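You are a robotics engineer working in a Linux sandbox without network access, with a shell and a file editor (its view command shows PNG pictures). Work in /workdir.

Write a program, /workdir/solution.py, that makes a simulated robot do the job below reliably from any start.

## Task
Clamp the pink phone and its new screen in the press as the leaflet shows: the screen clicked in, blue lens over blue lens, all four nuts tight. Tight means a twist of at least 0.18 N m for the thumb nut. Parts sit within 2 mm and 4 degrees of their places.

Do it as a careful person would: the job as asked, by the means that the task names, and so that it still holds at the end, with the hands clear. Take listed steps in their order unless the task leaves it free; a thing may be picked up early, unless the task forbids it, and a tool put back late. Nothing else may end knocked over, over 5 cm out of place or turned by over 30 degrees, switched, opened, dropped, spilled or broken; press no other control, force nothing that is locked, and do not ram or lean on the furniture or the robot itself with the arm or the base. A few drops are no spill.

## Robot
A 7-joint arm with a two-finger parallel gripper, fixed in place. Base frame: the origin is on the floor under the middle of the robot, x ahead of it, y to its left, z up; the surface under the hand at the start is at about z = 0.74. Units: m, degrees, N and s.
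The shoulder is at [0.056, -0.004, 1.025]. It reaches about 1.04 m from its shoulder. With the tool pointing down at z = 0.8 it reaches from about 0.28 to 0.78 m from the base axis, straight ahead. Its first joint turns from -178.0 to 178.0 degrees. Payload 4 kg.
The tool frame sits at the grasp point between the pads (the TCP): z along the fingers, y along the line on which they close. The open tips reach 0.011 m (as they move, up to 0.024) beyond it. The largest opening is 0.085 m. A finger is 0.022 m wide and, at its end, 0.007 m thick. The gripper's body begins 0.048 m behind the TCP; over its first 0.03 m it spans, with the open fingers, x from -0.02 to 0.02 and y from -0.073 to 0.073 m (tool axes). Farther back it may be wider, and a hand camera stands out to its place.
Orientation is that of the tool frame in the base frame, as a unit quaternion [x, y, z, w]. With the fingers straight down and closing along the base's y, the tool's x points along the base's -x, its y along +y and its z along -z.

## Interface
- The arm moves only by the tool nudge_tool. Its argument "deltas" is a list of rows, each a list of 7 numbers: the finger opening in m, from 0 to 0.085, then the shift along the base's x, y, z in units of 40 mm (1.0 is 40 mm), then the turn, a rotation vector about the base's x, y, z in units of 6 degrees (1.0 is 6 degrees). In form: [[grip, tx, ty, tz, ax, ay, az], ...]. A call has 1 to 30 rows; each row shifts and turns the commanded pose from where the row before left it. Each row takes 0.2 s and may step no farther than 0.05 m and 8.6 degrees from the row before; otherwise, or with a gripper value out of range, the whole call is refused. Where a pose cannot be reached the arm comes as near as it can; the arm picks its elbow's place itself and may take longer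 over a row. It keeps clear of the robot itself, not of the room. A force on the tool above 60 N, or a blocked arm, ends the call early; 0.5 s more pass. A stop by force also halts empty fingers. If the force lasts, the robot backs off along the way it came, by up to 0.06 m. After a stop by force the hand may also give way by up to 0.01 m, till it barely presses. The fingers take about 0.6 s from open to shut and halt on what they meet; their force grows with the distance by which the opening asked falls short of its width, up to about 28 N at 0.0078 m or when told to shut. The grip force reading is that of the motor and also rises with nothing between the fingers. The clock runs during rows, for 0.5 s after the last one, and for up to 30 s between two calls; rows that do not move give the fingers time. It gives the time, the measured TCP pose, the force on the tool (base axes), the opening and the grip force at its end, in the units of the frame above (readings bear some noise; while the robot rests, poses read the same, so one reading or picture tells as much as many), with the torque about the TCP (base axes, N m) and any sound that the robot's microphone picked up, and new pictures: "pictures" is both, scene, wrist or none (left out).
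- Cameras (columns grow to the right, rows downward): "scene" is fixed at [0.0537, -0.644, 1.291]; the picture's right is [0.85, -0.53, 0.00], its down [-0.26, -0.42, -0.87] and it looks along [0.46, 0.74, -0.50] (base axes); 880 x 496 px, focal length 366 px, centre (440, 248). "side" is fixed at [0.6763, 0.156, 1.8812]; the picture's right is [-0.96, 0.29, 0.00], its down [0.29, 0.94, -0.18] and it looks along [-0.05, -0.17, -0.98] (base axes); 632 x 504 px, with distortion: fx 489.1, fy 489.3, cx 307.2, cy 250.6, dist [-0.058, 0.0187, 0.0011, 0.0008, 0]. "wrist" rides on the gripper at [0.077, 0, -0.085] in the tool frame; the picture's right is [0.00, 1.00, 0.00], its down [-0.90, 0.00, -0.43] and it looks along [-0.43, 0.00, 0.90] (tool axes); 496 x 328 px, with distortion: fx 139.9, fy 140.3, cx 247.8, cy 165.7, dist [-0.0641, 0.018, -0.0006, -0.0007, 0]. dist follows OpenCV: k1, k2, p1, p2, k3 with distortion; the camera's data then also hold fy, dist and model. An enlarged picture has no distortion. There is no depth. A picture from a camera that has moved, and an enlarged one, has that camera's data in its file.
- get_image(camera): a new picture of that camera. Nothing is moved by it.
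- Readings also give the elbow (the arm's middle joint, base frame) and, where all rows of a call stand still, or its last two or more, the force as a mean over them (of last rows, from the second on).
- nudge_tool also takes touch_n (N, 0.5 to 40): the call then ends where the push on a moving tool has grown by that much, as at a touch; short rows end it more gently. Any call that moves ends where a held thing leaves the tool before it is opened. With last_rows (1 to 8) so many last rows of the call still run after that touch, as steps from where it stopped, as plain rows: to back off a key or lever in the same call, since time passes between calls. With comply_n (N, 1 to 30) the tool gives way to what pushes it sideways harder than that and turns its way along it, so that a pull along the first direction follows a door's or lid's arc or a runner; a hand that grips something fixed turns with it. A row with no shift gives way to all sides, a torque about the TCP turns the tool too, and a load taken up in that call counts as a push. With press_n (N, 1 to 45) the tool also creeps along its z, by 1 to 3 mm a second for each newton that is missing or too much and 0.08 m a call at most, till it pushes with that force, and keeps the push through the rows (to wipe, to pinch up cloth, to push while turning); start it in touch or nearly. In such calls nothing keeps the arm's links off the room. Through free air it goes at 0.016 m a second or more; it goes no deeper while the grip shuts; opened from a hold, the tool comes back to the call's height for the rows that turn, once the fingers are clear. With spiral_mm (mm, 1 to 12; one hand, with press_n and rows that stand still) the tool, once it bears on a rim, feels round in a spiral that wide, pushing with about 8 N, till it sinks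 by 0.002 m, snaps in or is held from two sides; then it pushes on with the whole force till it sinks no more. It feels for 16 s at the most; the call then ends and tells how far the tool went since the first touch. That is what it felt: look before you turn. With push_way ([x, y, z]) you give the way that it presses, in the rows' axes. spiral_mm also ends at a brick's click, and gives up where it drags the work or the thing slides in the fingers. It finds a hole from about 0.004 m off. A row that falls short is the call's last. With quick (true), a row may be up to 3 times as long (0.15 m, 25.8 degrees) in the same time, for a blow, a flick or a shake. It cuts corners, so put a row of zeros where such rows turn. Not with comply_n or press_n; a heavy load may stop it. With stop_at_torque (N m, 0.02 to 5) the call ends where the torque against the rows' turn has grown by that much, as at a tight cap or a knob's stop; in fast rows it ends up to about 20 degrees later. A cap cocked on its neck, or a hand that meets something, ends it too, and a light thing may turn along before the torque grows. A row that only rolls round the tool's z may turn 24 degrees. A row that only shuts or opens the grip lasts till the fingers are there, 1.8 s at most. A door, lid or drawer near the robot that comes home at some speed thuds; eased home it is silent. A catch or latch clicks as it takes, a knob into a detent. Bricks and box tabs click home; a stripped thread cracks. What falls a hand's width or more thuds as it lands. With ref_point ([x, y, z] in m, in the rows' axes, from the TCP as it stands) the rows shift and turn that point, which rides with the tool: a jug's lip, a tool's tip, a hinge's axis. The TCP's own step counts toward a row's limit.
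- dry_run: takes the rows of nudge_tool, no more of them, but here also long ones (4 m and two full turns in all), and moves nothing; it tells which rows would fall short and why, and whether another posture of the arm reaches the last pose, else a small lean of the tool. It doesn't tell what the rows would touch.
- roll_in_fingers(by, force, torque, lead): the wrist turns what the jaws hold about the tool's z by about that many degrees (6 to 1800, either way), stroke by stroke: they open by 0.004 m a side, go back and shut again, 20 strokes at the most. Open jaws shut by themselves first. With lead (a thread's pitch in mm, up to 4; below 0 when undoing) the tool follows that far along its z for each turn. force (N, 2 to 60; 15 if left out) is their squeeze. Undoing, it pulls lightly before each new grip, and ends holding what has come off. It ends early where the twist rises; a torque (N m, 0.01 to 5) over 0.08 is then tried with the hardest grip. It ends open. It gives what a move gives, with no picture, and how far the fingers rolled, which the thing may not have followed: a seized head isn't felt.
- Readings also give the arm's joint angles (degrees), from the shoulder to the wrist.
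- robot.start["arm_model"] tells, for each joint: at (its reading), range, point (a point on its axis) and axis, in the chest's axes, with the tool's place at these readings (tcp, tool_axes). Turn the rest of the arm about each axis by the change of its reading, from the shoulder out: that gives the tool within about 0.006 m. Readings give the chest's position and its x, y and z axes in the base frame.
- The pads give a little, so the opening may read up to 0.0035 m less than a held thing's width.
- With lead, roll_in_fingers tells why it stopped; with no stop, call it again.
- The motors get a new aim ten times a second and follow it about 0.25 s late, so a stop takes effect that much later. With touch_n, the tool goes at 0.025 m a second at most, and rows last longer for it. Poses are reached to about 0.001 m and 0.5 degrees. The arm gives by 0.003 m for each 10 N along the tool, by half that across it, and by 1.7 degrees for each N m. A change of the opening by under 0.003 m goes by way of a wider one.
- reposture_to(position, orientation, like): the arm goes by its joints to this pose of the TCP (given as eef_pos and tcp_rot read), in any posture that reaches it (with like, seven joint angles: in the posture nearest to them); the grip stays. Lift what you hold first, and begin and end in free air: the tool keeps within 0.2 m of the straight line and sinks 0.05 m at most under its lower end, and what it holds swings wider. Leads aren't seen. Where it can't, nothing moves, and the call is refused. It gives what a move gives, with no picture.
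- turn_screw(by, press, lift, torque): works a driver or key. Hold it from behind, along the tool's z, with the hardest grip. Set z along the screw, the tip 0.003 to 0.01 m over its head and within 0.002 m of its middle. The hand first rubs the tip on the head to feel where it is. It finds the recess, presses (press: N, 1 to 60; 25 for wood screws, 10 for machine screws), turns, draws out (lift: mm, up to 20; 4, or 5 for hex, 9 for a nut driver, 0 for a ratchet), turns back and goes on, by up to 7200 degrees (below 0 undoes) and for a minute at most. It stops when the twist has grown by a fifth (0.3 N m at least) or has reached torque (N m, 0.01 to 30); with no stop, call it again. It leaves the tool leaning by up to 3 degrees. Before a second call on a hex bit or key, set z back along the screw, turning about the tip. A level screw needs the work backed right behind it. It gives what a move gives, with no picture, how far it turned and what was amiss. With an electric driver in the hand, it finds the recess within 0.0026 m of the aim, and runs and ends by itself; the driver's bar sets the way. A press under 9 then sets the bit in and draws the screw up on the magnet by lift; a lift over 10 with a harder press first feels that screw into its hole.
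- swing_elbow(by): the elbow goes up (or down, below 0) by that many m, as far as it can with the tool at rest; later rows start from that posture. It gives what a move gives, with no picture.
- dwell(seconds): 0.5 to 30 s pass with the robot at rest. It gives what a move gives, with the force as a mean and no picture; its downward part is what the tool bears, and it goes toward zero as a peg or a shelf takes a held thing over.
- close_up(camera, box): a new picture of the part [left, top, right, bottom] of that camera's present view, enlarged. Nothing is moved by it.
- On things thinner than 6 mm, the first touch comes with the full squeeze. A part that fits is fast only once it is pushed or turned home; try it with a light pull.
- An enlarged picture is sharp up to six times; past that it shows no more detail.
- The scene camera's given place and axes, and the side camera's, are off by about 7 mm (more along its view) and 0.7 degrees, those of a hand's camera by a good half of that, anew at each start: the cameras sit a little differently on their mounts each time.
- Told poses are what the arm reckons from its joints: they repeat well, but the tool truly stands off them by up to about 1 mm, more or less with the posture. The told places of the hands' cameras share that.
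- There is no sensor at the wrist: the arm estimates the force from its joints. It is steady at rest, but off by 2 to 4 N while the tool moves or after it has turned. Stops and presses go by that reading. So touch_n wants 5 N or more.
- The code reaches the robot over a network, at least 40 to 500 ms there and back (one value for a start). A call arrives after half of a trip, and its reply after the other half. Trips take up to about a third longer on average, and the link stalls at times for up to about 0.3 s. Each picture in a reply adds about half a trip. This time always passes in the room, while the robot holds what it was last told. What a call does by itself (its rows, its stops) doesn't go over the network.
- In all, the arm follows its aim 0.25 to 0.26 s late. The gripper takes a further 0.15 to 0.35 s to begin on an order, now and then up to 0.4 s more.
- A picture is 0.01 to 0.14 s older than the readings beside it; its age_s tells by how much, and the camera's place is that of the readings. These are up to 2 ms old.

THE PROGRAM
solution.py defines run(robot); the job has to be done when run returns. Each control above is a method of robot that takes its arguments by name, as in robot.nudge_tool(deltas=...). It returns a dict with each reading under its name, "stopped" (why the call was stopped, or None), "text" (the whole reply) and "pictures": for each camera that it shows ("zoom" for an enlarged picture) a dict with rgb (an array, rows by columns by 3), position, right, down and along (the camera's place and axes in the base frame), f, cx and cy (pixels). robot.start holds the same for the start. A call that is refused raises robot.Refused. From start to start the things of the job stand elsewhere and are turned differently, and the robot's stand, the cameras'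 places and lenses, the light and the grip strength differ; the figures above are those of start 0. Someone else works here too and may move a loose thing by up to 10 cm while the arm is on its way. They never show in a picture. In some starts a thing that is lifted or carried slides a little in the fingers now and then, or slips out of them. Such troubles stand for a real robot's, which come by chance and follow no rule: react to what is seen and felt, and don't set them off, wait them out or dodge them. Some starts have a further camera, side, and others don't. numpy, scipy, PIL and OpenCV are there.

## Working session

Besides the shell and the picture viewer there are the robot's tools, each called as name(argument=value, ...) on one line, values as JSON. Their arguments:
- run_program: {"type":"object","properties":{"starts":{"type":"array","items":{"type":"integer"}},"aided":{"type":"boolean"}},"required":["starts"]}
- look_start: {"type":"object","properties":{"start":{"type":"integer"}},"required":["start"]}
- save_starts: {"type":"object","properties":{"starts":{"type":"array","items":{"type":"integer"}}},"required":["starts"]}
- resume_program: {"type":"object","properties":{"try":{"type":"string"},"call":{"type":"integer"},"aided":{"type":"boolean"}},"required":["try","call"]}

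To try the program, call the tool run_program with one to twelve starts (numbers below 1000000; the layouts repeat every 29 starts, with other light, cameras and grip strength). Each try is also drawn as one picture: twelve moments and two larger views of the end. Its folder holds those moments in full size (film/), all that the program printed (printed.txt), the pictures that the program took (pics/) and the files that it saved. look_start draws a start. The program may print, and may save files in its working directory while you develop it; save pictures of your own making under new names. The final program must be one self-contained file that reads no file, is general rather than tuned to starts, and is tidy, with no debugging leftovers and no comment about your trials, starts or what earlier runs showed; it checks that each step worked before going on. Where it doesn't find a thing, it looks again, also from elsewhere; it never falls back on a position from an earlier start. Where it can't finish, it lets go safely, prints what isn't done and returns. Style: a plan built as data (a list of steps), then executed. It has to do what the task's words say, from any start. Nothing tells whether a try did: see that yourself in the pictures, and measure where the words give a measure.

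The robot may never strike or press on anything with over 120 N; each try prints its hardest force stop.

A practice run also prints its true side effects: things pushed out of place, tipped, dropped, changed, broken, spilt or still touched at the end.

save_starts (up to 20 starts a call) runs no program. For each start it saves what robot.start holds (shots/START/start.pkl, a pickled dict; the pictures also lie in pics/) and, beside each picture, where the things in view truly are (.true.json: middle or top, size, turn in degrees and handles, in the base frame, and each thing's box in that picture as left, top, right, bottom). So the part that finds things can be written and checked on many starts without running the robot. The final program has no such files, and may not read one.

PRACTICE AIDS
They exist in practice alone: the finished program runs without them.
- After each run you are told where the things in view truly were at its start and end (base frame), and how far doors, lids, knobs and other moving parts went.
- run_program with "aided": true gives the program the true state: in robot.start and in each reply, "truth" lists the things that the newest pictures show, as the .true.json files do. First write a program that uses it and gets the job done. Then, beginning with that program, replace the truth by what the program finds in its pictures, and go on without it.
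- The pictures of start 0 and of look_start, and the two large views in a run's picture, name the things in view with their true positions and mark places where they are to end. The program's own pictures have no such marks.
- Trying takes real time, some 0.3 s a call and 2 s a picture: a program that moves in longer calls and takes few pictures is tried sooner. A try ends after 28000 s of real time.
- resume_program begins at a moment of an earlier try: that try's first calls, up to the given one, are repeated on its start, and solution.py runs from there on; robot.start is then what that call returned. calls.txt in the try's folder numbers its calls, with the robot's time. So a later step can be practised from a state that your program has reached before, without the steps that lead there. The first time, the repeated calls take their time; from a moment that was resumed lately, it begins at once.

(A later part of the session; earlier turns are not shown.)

run_program(starts=[15,16,17,18,19,20,21,22,23,24,25,26], aided=false)

```text
start 15: the program ran to its end; ended at 2626 s after 1281 calls; force stops 0; side effects: none; picture: runs/030_start15/film.png
truly, at the start (base frame, m): end stop middle [0.423, -0.224, 0.752], turned 98.0 degrees; end stop middle [0.654, 0.58, 0.752], turned 71.0 degrees; silicone bed middle [0.529, 0.423, 0.754], turned -92.0 degrees; pink phone body middle [0.617, 0.42, 0.755], turned -92.0 degrees; pressing pad middle [0.537, -0.084, 0.754], turned -81.0 degrees; pressure plate middle [0.624, -0.07, 0.755], turned -81.0 degrees; cross bar middle [0.689, -0.059, 0.756], turned -81.0 degrees; cross bar middle [0.737, -0.052, 0.756], turned -81.0 degrees; white phone screen middle [0.705, 0.418, 0.752], turned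 -92.0 degrees; thumb nut middle [0.487, 0.302, 0.747], turned 165.0 degrees; thumb nut middle [0.462, 0.246, 0.747], turned -167.0 degrees; thumb nut middle [0.549, 0.266, 0.747], turned 61.0 degrees; thumb nut middle [0.524, 0.182, 0.747], turned -146.0 degrees; phone parts board middle [0.617, 0.42, 0.745], turned -92.0 degrees
truly, at the end (base frame, m): end stop middle [0.64, 0.099, 0.766], turned -90.0 degrees; end stop middle [0.64, 0.242, 0.766], turned 90.0 degrees; silicone bed middle [0.64, 0.171, 0.756], turned -90.0 degrees; pink phone body middle [0.639, 0.171, 0.763], turned -90.0 degrees; pressing pad middle [0.64, 0.17, 0.771], turned 90.0 degrees; pressure plate middle [0.64, 0.17, 0.779], turned 90.0 degrees; cross bar middle [0.639, 0.135, 0.788], turned 0.0 degrees; cross bar middle [0.64, 0.206, 0.788], turned 0.0 degrees; white phone screen middle [0.639, 0.171, 0.767], turned -90.0 degrees; thumb nut middle [0.593, 0.134, 0.8], turned -74.0 degrees; thumb nut middle [0.687, 0.134, 0.8], turned 22.0 degrees; thumb nut middle [0.687, 0.206, 0.8], turned -108.0 degrees; thumb nut middle [0.593, 0.206, 0.8], turned 158.0 degrees; press parts board middle [0.624, -0.07, 0.745], turned -81.0 degrees; screen press leaflet middle [0.889, 0.17, 0.873], turned -90.0 degrees
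The phone and its screen are clamped in the press.

start 16: the program ran to its end; ended at 994 s after 533 calls; force stops 0; side effects: none; picture: runs/030_start16/film.png
truly, at the start (base frame, m): end stop middle [0.547, -0.347, 0.752], turned 3.0 degrees; end stop middle [0.739, 0.468, 0.752], turned -149.0 degrees; silicone bed middle [0.586, 0.274, 0.754], turned -80.0 degrees; pink phone body middle [0.673, 0.289, 0.755], turned -80.0 degrees; pressing pad middle [0.531, -0.133, 0.754], turned -100.0 degrees; pressure plate middle [0.618, -0.147, 0.755], turned -100.0 degrees; cross bar middle [0.683, -0.158, 0.756], turned -100.0 degrees; cross bar middle [0.731, -0.166, 0.756], turned -100.0 degrees; white phone screen middle [0.76, 0.303, 0.752], turned -80.0 degrees; thumb nut middle [0.487, 0.274, 0.747], turned -43.0 degrees; thumb nut middle [0.786, 0.136, 0.747], turned -124.0 degrees; thumb nut middle [0.53, 0.021, 0.747], turned -113.0 degrees; thumb nut middle [0.678, -0.333, 0.747], turned 71.0 degrees; phone parts board middle [0.673, 0.289, 0.745], turned -80.0 degrees
truly, at the end (base frame, m): end stop middle [0.69, -0.001, 0.766], turned -91.0 degrees; end stop middle [0.69, 0.142, 0.766], turned 90.0 degrees; silicone bed middle [0.69, 0.07, 0.757], turned -90.0 degrees; pink phone body middle [0.691, 0.07, 0.764], turned -90.0 degrees; pressing pad middle [0.531, -0.133, 0.754], turned -100.0 degrees; pressure plate middle [0.618, -0.147, 0.755], turned -100.0 degrees; cross bar middle [0.683, -0.158, 0.756], turned -100.0 degrees; cross bar middle [0.731, -0.166, 0.756], turned -100.0 degrees; white phone screen middle [0.76, 0.303, 0.752], turned -80.0 degrees; thumb nut middle [0.487, 0.274, 0.747], turned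 -43.0 degrees; thumb nut middle [0.786, 0.136, 0.747], turned -124.0 degrees; thumb nut middle [0.53, 0.021, 0.747], turned -113.0 degrees; thumb nut middle [0.678, -0.333, 0.747], turned 71.0 degrees; phone parts board middle [0.673, 0.289, 0.745], turned -80.0 degrees
click in the screen: the screen cannot be reached
click in the screen: the screen cannot be reached
click in the screen: the screen cannot be reached
click in the screen: the screen cannot be reached
click in the screen: the screen cannot be reached
click in the screen: the screen cannot be reached
click in the screen: the screen cannot be reached
click in the screen: the screen cannot be reached
Not done: click in the screen; lay on the pad; lay on the plate; set the first bar; set the second bar; screw on nut 1; screw on nut 2; screw on nut 3; screw on nut 4; tighten the nuts; check the screen's click; take the hand away

start 17: the program ran to its end; ended at 2648 s after 1604 calls; force stops 0; side effects: none; picture: runs/030_start17/film.png
truly, at the start (base frame, m): end stop middle [0.668, -0.335, 0.752], turned -67.0 degrees; end stop middle [0.572, 0.524, 0.752], turned -136.0 degrees; silicone bed middle [0.539, 0.341, 0.754], turned -89.0 degrees; pink phone body middle [0.627, 0.343, 0.755], turned -89.0 degrees; pressing pad middle [0.529, -0.091, 0.754], turned -97.0 degrees; pressure plate middle [0.616, -0.101, 0.755], turned -97.0 degrees; cross bar middle [0.682, -0.109, 0.756], turned -97.0 degrees; cross bar middle [0.73, -0.115, 0.756], turned -97.0 degrees; white phone screen middle [0.715, 0.345, 0.752], turned -89.0 degrees; thumb nut middle [0.499, 0.2, 0.747], turned -166.0 degrees; thumb nut middle [0.466, 0.037, 0.747], turned 73.0 degrees; thumb nut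 middle [0.754, 0.201, 0.747], turned 77.0 degrees; thumb nut middle [0.434, 0.313, 0.747], turned -136.0 degrees; phone parts board middle [0.627, 0.343, 0.745], turned -89.0 degrees
truly, at the end (base frame, m): end stop middle [0.64, 0.049, 0.766], turned -90.0 degrees; end stop middle [0.64, 0.192, 0.766], turned 90.0 degrees; silicone bed middle [0.64, 0.12, 0.756], turned -90.0 degrees; pink phone body middle [0.64, 0.121, 0.763], turned -90.0 degrees; pressing pad middle [0.64, 0.12, 0.771], turned 90.0 degrees; pressure plate middle [0.641, 0.12, 0.779], turned 90.0 degrees; cross bar middle [0.64, 0.156, 0.788], turned -180.0 degrees; cross bar middle [0.64, 0.084, 0.788], turned -1.0 degrees; white phone screen middle [0.64, 0.121, 0.767], turned -90.0 degrees; thumb nut middle [0.593, 0.156, 0.8], turned 103.0 degrees; thumb nut middle [0.687, 0.084, 0.8], turned -72.0 degrees; thumb nut middle [0.687, 0.156, 0.8], turned -102.0 degrees; thumb nut middle [0.593, 0.084, 0.8], turned -1.0 degrees; press parts board middle [0.616, -0.101, 0.745], turned -97.0 degrees; screen press leaflet middle [0.889, 0.12, 0.873], turned -90.0 degrees
click in the screen: the arm stopped short (stopped in row 4: the held thing left the tool; the commanded pose is now the measured one)
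click in the screen: the screen is not in the fingers
set the first bar: the arm stopped short (stopped in row 4: the held thing left the tool; the commanded pose is now the measured one)
set the first bar: the arm stopped short (stopped in row 4: the held thing left the tool; the commanded pose is now the measured one)
The phone and its screen are clamped in the press.

start 18: the program ran to its end; ended at 2245 s after 1261 calls; force stops 0; side effects: none; picture: runs/030_start18/film.png
truly, at the start (base frame, m): end stop middle [0.762, -0.276, 0.752], turned 68.0 degrees; end stop middle [0.809, 0.482, 0.752], turned -53.0 degrees; silicone bed middle [0.476, 0.383, 0.754], turned -78.0 degrees; pink phone body middle [0.562, 0.401, 0.755], turned -78.0 degrees; pressing pad middle [0.546, -0.079, 0.754], turned -92.0 degrees; pressure plate middle [0.634, -0.083, 0.755], turned -92.0 degrees; cross bar middle [0.7, -0.086, 0.756], turned -92.0 degrees; cross bar middle [0.748, -0.088, 0.756], turned -92.0 degrees; white phone screen middle [0.648, 0.42, 0.752], turned -78.0 degrees; thumb nut middle [0.759, 0.118, 0.747], turned 179.0 degrees; thumb nut middle [0.516, 0.087, 0.747], turned -10.0 degrees; thumb nut middle [0.756, 0.312, 0.747], turned 120.0 degrees; thumb nut middle [0.436, 0.055, 0.747], turned 57.0 degrees; press parts board middle [0.634, -0.083, 0.745], turned -92.0 degrees
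truly, at the end (base frame, m): end stop middle [0.64, 0.099, 0.766], turned -91.0 degrees; end stop middle [0.64, 0.242, 0.766], turned 90.0 degrees; silicone bed middle [0.64, 0.171, 0.756], turned -90.0 degrees; pink phone body middle [0.64, 0.171, 0.763], turned -90.0 degrees; pressing pad middle [0.64, 0.17, 0.771], turned 91.0 degrees; pressure plate middle [0.64, 0.171, 0.779], turned 91.0 degrees; cross bar middle [0.639, 0.135, 0.788], turned 0.0 degrees; cross bar middle [0.639, 0.206, 0.788], turned 0.0 degrees; white phone screen middle [0.64, 0.171, 0.767], turned -90.0 degrees; thumb nut middle [0.593, 0.134, 0.8], turned -94.0 degrees; thumb nut middle [0.593, 0.206, 0.8], turned -137.0 degrees; thumb nut middle [0.687, 0.206, 0.8], turned 10.0 degrees; thumb nut middle [0.687, 0.134, 0.8], turned -91.0 degrees; press parts board middle [0.634, -0.083, 0.745], turned -92.0 degrees; screen press leaflet middle [0.889, 0.17, 0.873], turned -90.0 degrees
truly, parts that move: light switch rocker turns from -7 (shut) to 7 (open) degrees: 7 at the start, 7 to 7 on the way, 7 at the end
The phone and its screen are clamped in the press.

start 19: the program ran to its end; ended at 2545 s after 1345 calls; force stops 0; side effects: none; picture: runs/030_start19/film.png
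truly, at the start (base frame, m): end stop middle [0.536, -0.402, 0.752], turned -10.0 degrees; end stop middle [0.669, 0.533, 0.752], turned 177.0 degrees; silicone bed middle [0.599, 0.31, 0.754], turned -91.0 degrees; pink phone body middle [0.687, 0.308, 0.755], turned -91.0 degrees; pressing pad middle [0.545, -0.198, 0.754], turned -96.0 degrees; pressure plate middle [0.632, -0.207, 0.755], turned -96.0 degrees; cross bar middle [0.698, -0.214, 0.756], turned -96.0 degrees; cross bar middle [0.746, -0.219, 0.756], turned -96.0 degrees; white phone screen middle [0.775, 0.307, 0.752], turned -91.0 degrees; thumb nut middle [0.462, 0.286, 0.747], turned -132.0 degrees; thumb nut middle [0.565, 0.143, 0.747], turned 78.0 degrees; thumb nut middle [0.8, 0.045, 0.747], turned 65.0 degrees; thumb nut middle [0.564, 0.03, 0.747], turned 78.0 degrees
truly, at the end (base frame, m): end stop middle [0.69, -0.001, 0.766], turned -90.0 degrees; end stop middle [0.69, 0.142, 0.766], turned 90.0 degrees; silicone bed middle [0.69, 0.07, 0.756], turned -90.0 degrees; pink phone body middle [0.69, 0.071, 0.763], turned -90.0 degrees; pressing pad middle [0.689, 0.07, 0.771], turned 90.0 degrees; pressure plate middle [0.69, 0.07, 0.779], turned 91.0 degrees; cross bar middle [0.689, 0.034, 0.788], turned 0.0 degrees; cross bar middle [0.689, 0.106, 0.788], turned -180.0 degrees; white phone screen middle [0.69, 0.071, 0.767], turned -90.0 degrees; thumb nut middle [0.737, 0.034, 0.8], turned 58.0 degrees; thumb nut middle [0.643, 0.034, 0.8], turned -164.0 degrees; thumb nut middle [0.737, 0.106, 0.8], turned -170.0 degrees; thumb nut middle [0.643, 0.106, 0.8], turned -7.0 degrees; press parts board middle [0.632, -0.207, 0.745], turned -96.0 degrees; screen press leaflet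 middle [0.937, 0.076, 0.873], turned -90.0 degrees; phone parts board middle [0.687, 0.308, 0.745], turned -91.0 degrees
The phone and its screen are clamped in the press.

start 20: the program ran to its end; ended at 2423 s after 1267 calls; force stops 0; side effects: none; picture: runs/030_start20/film.png
truly, at the start (base frame, m): end stop middle [0.578, -0.199, 0.752], turned 36.0 degrees; end stop middle [0.64, 0.641, 0.752], turned -14.0 degrees; silicone bed middle [0.497, 0.452, 0.754], turned -89.0 degrees; pink phone body middle [0.585, 0.453, 0.755], turned -89.0 degrees; pressing pad middle [0.546, 0.001, 0.754], turned -87.0 degrees; pressure plate middle [0.634, 0.005, 0.755], turned -87.0 degrees; cross bar middle [0.7, 0.009, 0.756], turned -87.0 degrees; cross bar middle [0.748, 0.011, 0.756], turned -87.0 degrees; white phone screen middle [0.673, 0.454, 0.752], turned -89.0 degrees; thumb nut middle [0.497, 0.184, 0.747], turned -76.0 degrees; thumb nut middle [0.374, 0.11, 0.747], turned -35.0 degrees; thumb nut middle [0.47, 0.308, 0.747], turned -31.0 degrees; thumb nut middle [0.531, 0.267, 0.747], turned 48.0 degrees; phone parts board middle [0.585, 0.453, 0.745], turned -89.0 degrees
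truly, at the end (base frame, m): end stop middle [0.64, 0.149, 0.766], turned -90.0 degrees; end stop middle [0.64, 0.292, 0.766], turned 90.0 degrees; silicone bed middle [0.64, 0.221, 0.756], turned -90.0 degrees; pink phone body middle [0.64, 0.221, 0.763], turned -90.0 degrees; pressing pad middle [0.64, 0.221, 0.771], turned 90.0 degrees; pressure plate middle [0.64, 0.221, 0.779], turned 90.0 degrees; cross bar middle [0.64, 0.185, 0.788], turned 0.0 degrees; cross bar middle [0.64, 0.256, 0.788], turned 0.0 degrees; white phone screen middle [0.64, 0.221, 0.767], turned -90.0 degrees; thumb nut middle [0.593, 0.256, 0.8], turned -173.0 degrees; thumb nut middle [0.687, 0.184, 0.8], turned -149.0 degrees; thumb nut middle [0.593, 0.184, 0.8], turned 179.0 degrees; thumb nut middle [0.687, 0.256, 0.8], turned -140.0 degrees; press parts board middle [0.634, 0.005, 0.745], turned -87.0 degrees; screen press leaflet middle [0.889, 0.22, 0.873], turned -90.0 degrees
The phone and its screen are clamped in the press.

start 21: the program ran to its end; ended at 2674 s after 1416 calls; force stops 0; side effects: none; picture: runs/030_start21/film.png
truly, at the start (base frame, m): end stop middle [0.571, -0.175, 0.752], turned 158.0 degrees; end stop middle [0.818, 0.55, 0.752], turned 34.0 degrees; silicone bed middle [0.522, 0.438, 0.754], turned -89.0 degrees; pink phone body middle [0.61, 0.439, 0.755], turned -89.0 degrees; pressing pad middle [0.548, 0.002, 0.754], turned -96.0 degrees; pressure plate middle [0.635, -0.006, 0.755], turned -96.0 degrees; cross bar middle [0.701, -0.013, 0.756], turned -96.0 degrees; cross bar middle [0.749, -0.017, 0.756], turned -96.0 degrees; white phone screen middle [0.698, 0.44, 0.752], turned -89.0 degrees; thumb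 nut middle [0.367, 0.126, 0.747], turned -151.0 degrees; thumb nut middle [0.506, 0.139, 0.747], turned -107.0 degrees; thumb nut middle [0.457, 0.122, 0.747], turned 114.0 degrees; thumb nut middle [0.49, 0.29, 0.747], turned 78.0 degrees; press parts board middle [0.635, -0.006, 0.745], turned -96.0 degrees
truly, at the end (base frame, m): end stop middle [0.64, 0.148, 0.766], turned -90.0 degrees; end stop middle [0.64, 0.292, 0.766], turned 90.0 degrees; silicone bed middle [0.64, 0.221, 0.756], turned -90.0 degrees; pink phone body middle [0.641, 0.221, 0.763], turned -90.0 degrees; pressing pad middle [0.64, 0.221, 0.771], turned -90.0 degrees; pressure plate middle [0.641, 0.22, 0.779], turned -90.0 degrees; cross bar middle [0.641, 0.185, 0.788], turned 180.0 degrees; cross bar middle [0.641, 0.256, 0.788], turned 180.0 degrees; white phone screen middle [0.641, 0.221, 0.767], turned -90.0 degrees; thumb nut middle [0.687, 0.184, 0.8], turned 38.0 degrees; thumb nut middle [0.593, 0.184, 0.8], turned 34.0 degrees; thumb nut middle [0.593, 0.256, 0.8], turned -1.0 degrees; thumb nut middle [0.687, 0.256, 0.8], turned -119.0 degrees; press parts board middle [0.635, -0.006, 0.745], turned -96.0 degrees
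screw on nut 2: the thumb nut is not where it was seen
The phone and its screen are clamped in the press.

start 22: the program ran to its end; ended at 3292 s after 1838 calls; force stops 0; side effects: none; picture: runs/030_start22/film.png
truly, at the start (base frame, m): end stop middle [0.672, -0.263, 0.752], turned -55.0 degrees; end stop middle [0.584, 0.509, 0.752], turned -116.0 degrees; silicone bed middle [0.543, 0.379, 0.754], turned -95.0 degrees; pink phone body middle [0.631, 0.372, 0.755], turned -95.0 degrees; pressing pad middle [0.457, -0.127, 0.754], turned -91.0 degrees; pressure plate middle [0.545, -0.128, 0.755], turned -91.0 degrees; cross bar middle [0.611, -0.129, 0.756], turned -91.0 degrees; cross bar middle [0.659, -0.13, 0.756], turned -91.0 degrees; white phone screen middle [0.719, 0.365, 0.752], turned -95.0 degrees; thumb nut middle [0.407, 0.215, 0.747], turned 128.0 degrees; thumb nut middle [0.747, 0.148, 0.747], turned -22.0 degrees; thumb nut middle [0.395, 0.156, 0.747], turned 46.0 degrees; thumb nut middle [0.492, 0.093, 0.747], turned 99.0 degrees; phone parts board middle [0.631, 0.372, 0.745], turned -95.0 degrees
truly, at the end (base frame, m): end stop middle [0.64, 0.048, 0.766], turned -90.0 degrees; end stop middle [0.64, 0.192, 0.766], turned 90.0 degrees; silicone bed middle [0.64, 0.121, 0.756], turned -90.0 degrees; pink phone body middle [0.64, 0.121, 0.763], turned -90.0 degrees; pressing pad middle [0.64, 0.12, 0.771], turned 90.0 degrees; pressure plate middle [0.641, 0.12, 0.779], turned 90.0 degrees; cross bar middle [0.639, 0.085, 0.788], turned 0.0 degrees; cross bar middle [0.64, 0.156, 0.788], turned 0.0 degrees; white phone screen middle [0.64, 0.121, 0.767], turned -90.0 degrees; thumb nut middle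 [0.687, 0.084, 0.8], turned -33.0 degrees; thumb nut middle [0.687, 0.156, 0.8], turned -69.0 degrees; thumb nut middle [0.593, 0.084, 0.8], turned 106.0 degrees; thumb nut middle [0.593, 0.156, 0.8], turned 20.0 degrees; press parts board middle [0.545, -0.128, 0.745], turned -91.0 degrees; screen press leaflet middle [0.886, 0.11, 0.873], turned -90.0 degrees
click in the screen: the arm stopped short (stopped in row 1: the held thing left the tool; the commanded pose is now the measured one)
screw on nut 1: the arm stopped short (stopped in row 3: the held thing left the tool; the commanded pose is now the measured one)
screw on nut 3: the arm stopped short (stopped in row 3: the held thing left the tool; the commanded pose is now the measured one)
The phone and its screen are clamped in the press.

start 23: the program ran to its end; ended at 3200 s after 1628 calls; force stops 0; side effects: none; picture: runs/030_start23/film.png
truly, at the start (base frame, m): end stop middle [0.894, -0.222, 0.752], turned -123.0 degrees; end stop middle [0.778, 0.436, 0.752], turned 107.0 degrees; silicone bed middle [0.504, 0.307, 0.754], turned -89.0 degrees; pink phone body middle [0.592, 0.308, 0.755], turned -89.0 degrees; pressing pad middle [0.487, -0.205, 0.754], turned -89.0 degrees; pressure plate middle [0.575, -0.203, 0.755], turned -89.0 degrees; cross bar middle [0.641, -0.202, 0.756], turned -89.0 degrees; cross bar middle [0.689, -0.201, 0.756], turned -89.0 degrees; white phone screen middle [0.68, 0.31, 0.752], turned -89.0 degrees; thumb nut middle [0.488, 0.101, 0.747], turned 164.0 degrees; thumb nut middle [0.545, 0.169, 0.747], turned -160.0 degrees; thumb nut middle [0.729, -0.056, 0.747], turned 117.0 degrees; thumb nut middle [0.745, 0.068, 0.747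], turned -125.0 degrees; press parts board middle [0.575, -0.203, 0.745], turned -89.0 degrees
truly, at the end (base frame, m): end stop middle [0.64, 0.142, 0.766], turned 90.0 degrees; end stop middle [0.64, -0.001, 0.766], turned -90.0 degrees; silicone bed middle [0.64, 0.071, 0.757], turned -90.0 degrees; pink phone body middle [0.639, 0.071, 0.763], turned -90.0 degrees; pressing pad middle [0.64, 0.071, 0.771], turned 89.0 degrees; pressure plate middle [0.64, 0.071, 0.779], turned 90.0 degrees; cross bar middle [0.64, 0.034, 0.788], turned 0.0 degrees; cross bar middle [0.641, 0.106, 0.788], turned 0.0 degrees; white phone screen middle [0.639, 0.071, 0.767], turned -90.0 degrees; thumb nut middle [0.687, 0.034, 0.8], turned 14.0 degrees; thumb nut middle [0.593, 0.106, 0.8], turned 133.0 degrees; thumb nut middle [0.593, 0.034, 0.8], turned -40.0 degrees; thumb nut middle [0.687, 0.106, 0.8], turned 105.0 degrees; phone parts board middle [0.592, 0.308, 0.745], turned -89.0 degrees
lay in the bed: the arm stopped short (stopped in row 2: the held thing left the tool; the commanded pose is now the measured one)
lay on the plate: the arm stopped short (stopped in row 15: the held thing left the tool; the commanded pose is now the measured one)
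check the screen's click: the arm stopped short (stopped in row 1: the held thing left the tool; the commanded pose is now the measured one)
check the screen's click: the screen has popped out
check the screen's click: the screen has popped out
check the screen's click: the screen has popped out
check the screen's click: the screen has popped out
check the screen's click: the screen has popped out
check the screen's click: the screen has popped out
check the screen's click: the screen has popped out
Not done: check the screen's click; take the hand away

start 24: the program ran to its end; ended at 2876 s after 1584 calls; force stops 0; side effects: none; picture: runs/030_start24/film.png
truly, at the start (base frame, m): end stop middle [0.685, -0.367, 0.752], turned -44.0 degrees; end stop middle [0.84, 0.438, 0.752], turned 83.0 degrees; silicone bed middle [0.545, 0.291, 0.754], turned -89.0 degrees; pink phone body middle [0.633, 0.292, 0.755], turned -89.0 degrees; pressing pad middle [0.539, -0.18, 0.754], turned -85.0 degrees; pressure plate middle [0.627, -0.173, 0.755], turned -85.0 degrees; cross bar middle [0.692, -0.167, 0.756], turned -85.0 degrees; cross bar middle [0.74, -0.163, 0.756], turned -85.0 degrees; white phone screen middle [0.721, 0.294, 0.752], turned -89.0 degrees; thumb nut middle [0.433, 0.196, 0.747], turned 21.0 degrees; thumb nut middle [0.37, 0.217, 0.747], turned 144.0 degrees; thumb nut middle [0.454, -0.032, 0.747], turned 165.0 degrees; thumb nut middle [0.45, 0.015, 0.747], turned 8.0 degrees; phone parts board middle [0.633, 0.292, 0.745], turned -89.0 degrees
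truly, at the end (base frame, m): end stop middle [0.64, -0.001, 0.766], turned -90.0 degrees; end stop middle [0.64, 0.142, 0.766], turned 91.0 degrees; silicone bed middle [0.641, 0.07, 0.757], turned -90.0 degrees; pink phone body middle [0.641, 0.071, 0.764], turned -90.0 degrees; pressing pad middle [0.64, 0.071, 0.773], turned 90.0 degrees; pressure plate middle [0.64, 0.072, 0.781], turned 89.0 degrees; cross bar middle [0.639, 0.034, 0.789], turned 0.0 degrees; cross bar middle [0.639, 0.106, 0.791], turned 0.0 degrees; white phone screen middle [0.641, 0.071, 0.768], turned -90.0 degrees; thumb nut middle [0.593, 0.034, 0.801], turned 97.0 degrees; thumb nut middle [0.687, 0.034, 0.802], turned -129.0 degrees; thumb nut middle [0.687, 0.106, 0.805], turned -120.0 degrees; thumb nut middle [0.593, 0.106, 0.802], turned -143.0 degrees; phone parts board middle [0.633, 0.292, 0.745], turned -89.0 degrees
truly, parts that move: light switch rocker turns from -7 (shut) to 7 (open) degrees: 7 at the start, 7 to 7 on the way, 7 at the end
screw on nut 3: the thumb nut is not in the fingers
screw on nut 4: the nut does not run down its thread
screw on nut 4: the nut does not run down its thread
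screw on nut 4: the nut does not run down its thread
screw on nut 4: the nut does not run down its thread
screw on nut 4: no thumb nut is to be seen
screw on nut 4: no thumb nut is to be seen
screw on nut 4: no thumb nut is to be seen
screw on nut 4: no thumb nut is to be seen
Not done: screw on nut 4; tighten the nuts; check the screen's click; take the hand away

start 25: the program ran to its end; ended at 2480 s after 1282 calls; force stops 0; side effects: none; picture: runs/030_start25/film.png
truly, at the start (base frame, m): end stop middle [0.654, -0.36, 0.752], turned 63.0 degrees; end stop middle [0.519, 0.45, 0.752], turned 73.0 degrees; silicone bed middle [0.542, 0.305, 0.754], turned -90.0 degrees; pink phone body middle [0.63, 0.305, 0.755], turned -90.0 degrees; pressing pad middle [0.545, -0.168, 0.754], turned -94.0 degrees; pressure plate middle [0.633, -0.173, 0.755], turned -94.0 degrees; cross bar middle [0.699, -0.177, 0.756], turned -94.0 degrees; cross bar middle [0.747, -0.18, 0.756], turned -94.0 degrees; white phone screen middle [0.718, 0.305, 0.752], turned -90.0 degrees; thumb nut middle [0.505, 0.135, 0.747], turned 96.0 degrees; thumb nut middle [0.423, 0.22, 0.747], turned -119.0 degrees; thumb nut middle [0.453, 0.06, 0.747], turned 178.0 degrees; thumb nut middle [0.552, 0.052, 0.747], turned 94.0 degrees; press parts board middle [0.633, -0.173, 0.745], turned -94.0 degrees
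truly, at the end (base frame, m): end stop middle [0.64, 0.142, 0.766], turned 90.0 degrees; end stop middle [0.64, -0.001, 0.766], turned -90.0 degrees; silicone bed middle [0.64, 0.071, 0.756], turned -90.0 degrees; pink phone body middle [0.64, 0.071, 0.763], turned -90.0 degrees; pressing pad middle [0.64, 0.071, 0.772], turned 90.0 degrees; pressure plate middle [0.641, 0.071, 0.779], turned 90.0 degrees; cross bar middle [0.64, 0.035, 0.788], turned 0.0 degrees; cross bar middle [0.639, 0.106, 0.788], turned 0.0 degrees; white phone screen middle [0.64, 0.071, 0.767], turned -90.0 degrees; thumb nut middle [0.593, 0.034, 0.8], turned -78.0 degrees; thumb nut middle [0.593, 0.106, 0.8], turned 157.0 degrees; thumb nut middle [0.687, 0.034, 0.8], turned 24.0 degrees; thumb nut middle [0.687, 0.106, 0.8], turned -30.0 degrees; press parts board middle [0.633, -0.173, 0.745], turned -94.0 degrees; screen press leaflet middle [0.889, 0.07, 0.873], turned -90.0 degrees
lay in the bed: the arm stopped short (stopped in row 2: the held thing left the tool; the commanded pose is now the measured one)
The phone and its screen are clamped in the press.

start 26: the program ran to its end; ended at 2661 s after 1307 calls; force stops 0; side effects: none; picture: runs/030_start26/film.png
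truly, at the start (base frame, m): end stop middle [0.739, 0.117, 0.752], turned -2.0 degrees; end stop middle [0.623, 0.629, 0.752], turned -122.0 degrees; silicone bed middle [0.545, 0.45, 0.754], turned -96.0 degrees; pink phone body middle [0.633, 0.441, 0.755], turned -96.0 degrees; pressing pad middle [0.512, -0.065, 0.754], turned -95.0 degrees; pressure plate middle [0.6, -0.074, 0.755], turned -95.0 degrees; cross bar middle [0.665, -0.08, 0.756], turned -95.0 degrees; cross bar middle [0.713, -0.084, 0.756], turned -95.0 degrees; white phone screen middle [0.721, 0.433, 0.752], turned -96.0 degrees; thumb nut middle [0.439, 0.244, 0.747], turned -173.0 degrees; thumb nut middle [0.756, 0.254, 0.747], turned -109.0 degrees; thumb nut middle [0.487, 0.192, 0.747], turned 45.0 degrees; thumb nut middle [0.601, -0.233, 0.747], turned -92.0 degrees; press parts board middle [0.6, -0.074, 0.745], turned -95.0 degrees
truly, at the end (base frame, m): end stop middle [0.64, 0.099, 0.766], turned -90.0 degrees; end stop middle [0.64, 0.242, 0.766], turned 90.0 degrees; silicone bed middle [0.641, 0.171, 0.756], turned -90.0 degrees; pink phone body middle [0.64, 0.171, 0.763], turned -90.0 degrees; pressing pad middle [0.64, 0.171, 0.771], turned 90.0 degrees; pressure plate middle [0.641, 0.171, 0.779], turned 90.0 degrees; cross bar middle [0.64, 0.134, 0.788], turned -1.0 degrees; cross bar middle [0.641, 0.206, 0.788], turned 0.0 degrees; white phone screen middle [0.64, 0.171, 0.767], turned -90.0 degrees; thumb nut middle [0.687, 0.134, 0.8], turned 31.0 degrees; thumb nut middle [0.687, 0.206, 0.8], turned 98.0 degrees; thumb nut middle [0.593, 0.206, 0.8], turned -53.0 degrees; thumb nut middle [0.593, 0.134, 0.8], turned 147.0 degrees; press parts board middle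 [0.6, -0.074, 0.745], turned -95.0 degrees; screen press leaflet middle [0.889, 0.17, 0.873], turned -90.0 degrees
The phone and its screen are clamped in the press.
```

```bash
cd /workdir/runs; ls 030_start16 030_start16/pics | head -30; head -c 1500 030_start23/calls.txt; grep -n -i "heard\|snap\|pop" 030_start23/calls.txt | head
```

```text
030_start16:
calls.txt
film
film.png
pics
printed.txt
solution.py

030_start16/pics:
000_scene.json
000_scene.png
000_side.json
000_side.png
000_wrist.json
000_wrist.png
005_zoom.json
005_zoom.png
008_zoom.json
008_zoom.png
012_zoom.json
012_zoom.png
016_zoom.json
016_zoom.png
019_zoom.json
019_zoom.png
023_zoom.json
023_zoom.png
027_zoom.json
027_zoom.png
030_zoom.json
1 4.7 s reposture_to
2 5.9 s nudge_tool
3 7.0 s nudge_tool
4 7.4 s close_up
5 9.8 s nudge_tool
6 10.9 s nudge_tool
7 11.4 s close_up
8 13.6 s nudge_tool
9 14.7 s nudge_tool
10 15.1 s close_up
11 17.5 s nudge_tool
12 18.7 s nudge_tool
13 19.1 s close_up
14 21.4 s nudge_tool
15 22.5 s nudge_tool
16 22.9 s close_up
17 25.3 s nudge_tool
18 26.4 s nudge_tool
19 26.8 s close_up
20 33.1 s nudge_tool
21 34.2 s nudge_tool
22 34.5 s close_up
23 36.4 s nudge_tool
24 37.5 s nudge_tool
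25 37.9 s close_up
26 41.6 s nudge_tool
27 42.7 s nudge_tool
28 43.0 s close_up
29 45.1 s nudge_tool
30 46.2 s nudge_tool
31 46.6 s close_up
32 50.3 s nudge_tool
33 51.4 s nudge_tool
34 51.8 s close_up
35 53.7 s nudge_tool
36 54.8 s nudge_tool
37 55.2 s close_up
38 57.3 s nudge_tool
39 59.6 s nudge_tool
40 63.1 s nudge_tool
41 67.8 s nudge_tool
42 69.8 s nudge_tool
43 71.5 s nudge_tool
44 73.6 s nudge_tool
45 105.2 s nudge_tool
46 109.9 s nudge_tool
47 111.0 s nudge_tool
48 112.1 s nudge_tool
49 112.5 s close_up
50 114.0 s nudge_tool
51 117.3 s nudge_tool
52 118.5 s nudge_tool
53 120.4 s nudge_tool
54 122.1 s nudge_tool
55 123.8 s nudge_tool
56 126.7 s nudge_tool
57 127.9 s nudge_tool
58 129.0 s nudge_tool
59 133.2 s nudge_tool
60 134.9 s nudge_tool
61 136.8 s nudge_tool
62 138.4 s nudge_tool
63 140.2 s nudge_tool
64 144.2 s nudge_tool
65 145.3 s nudge_tool
66 146.4 s nudge_tool
67 146.8 s close_up
68 148.2 s nudge_tool
69 151.5 s nudge_tool
70 152.5 s nudge_tool
71 154.9 s nudge_tool
72 156.6 s nudge_tool
```

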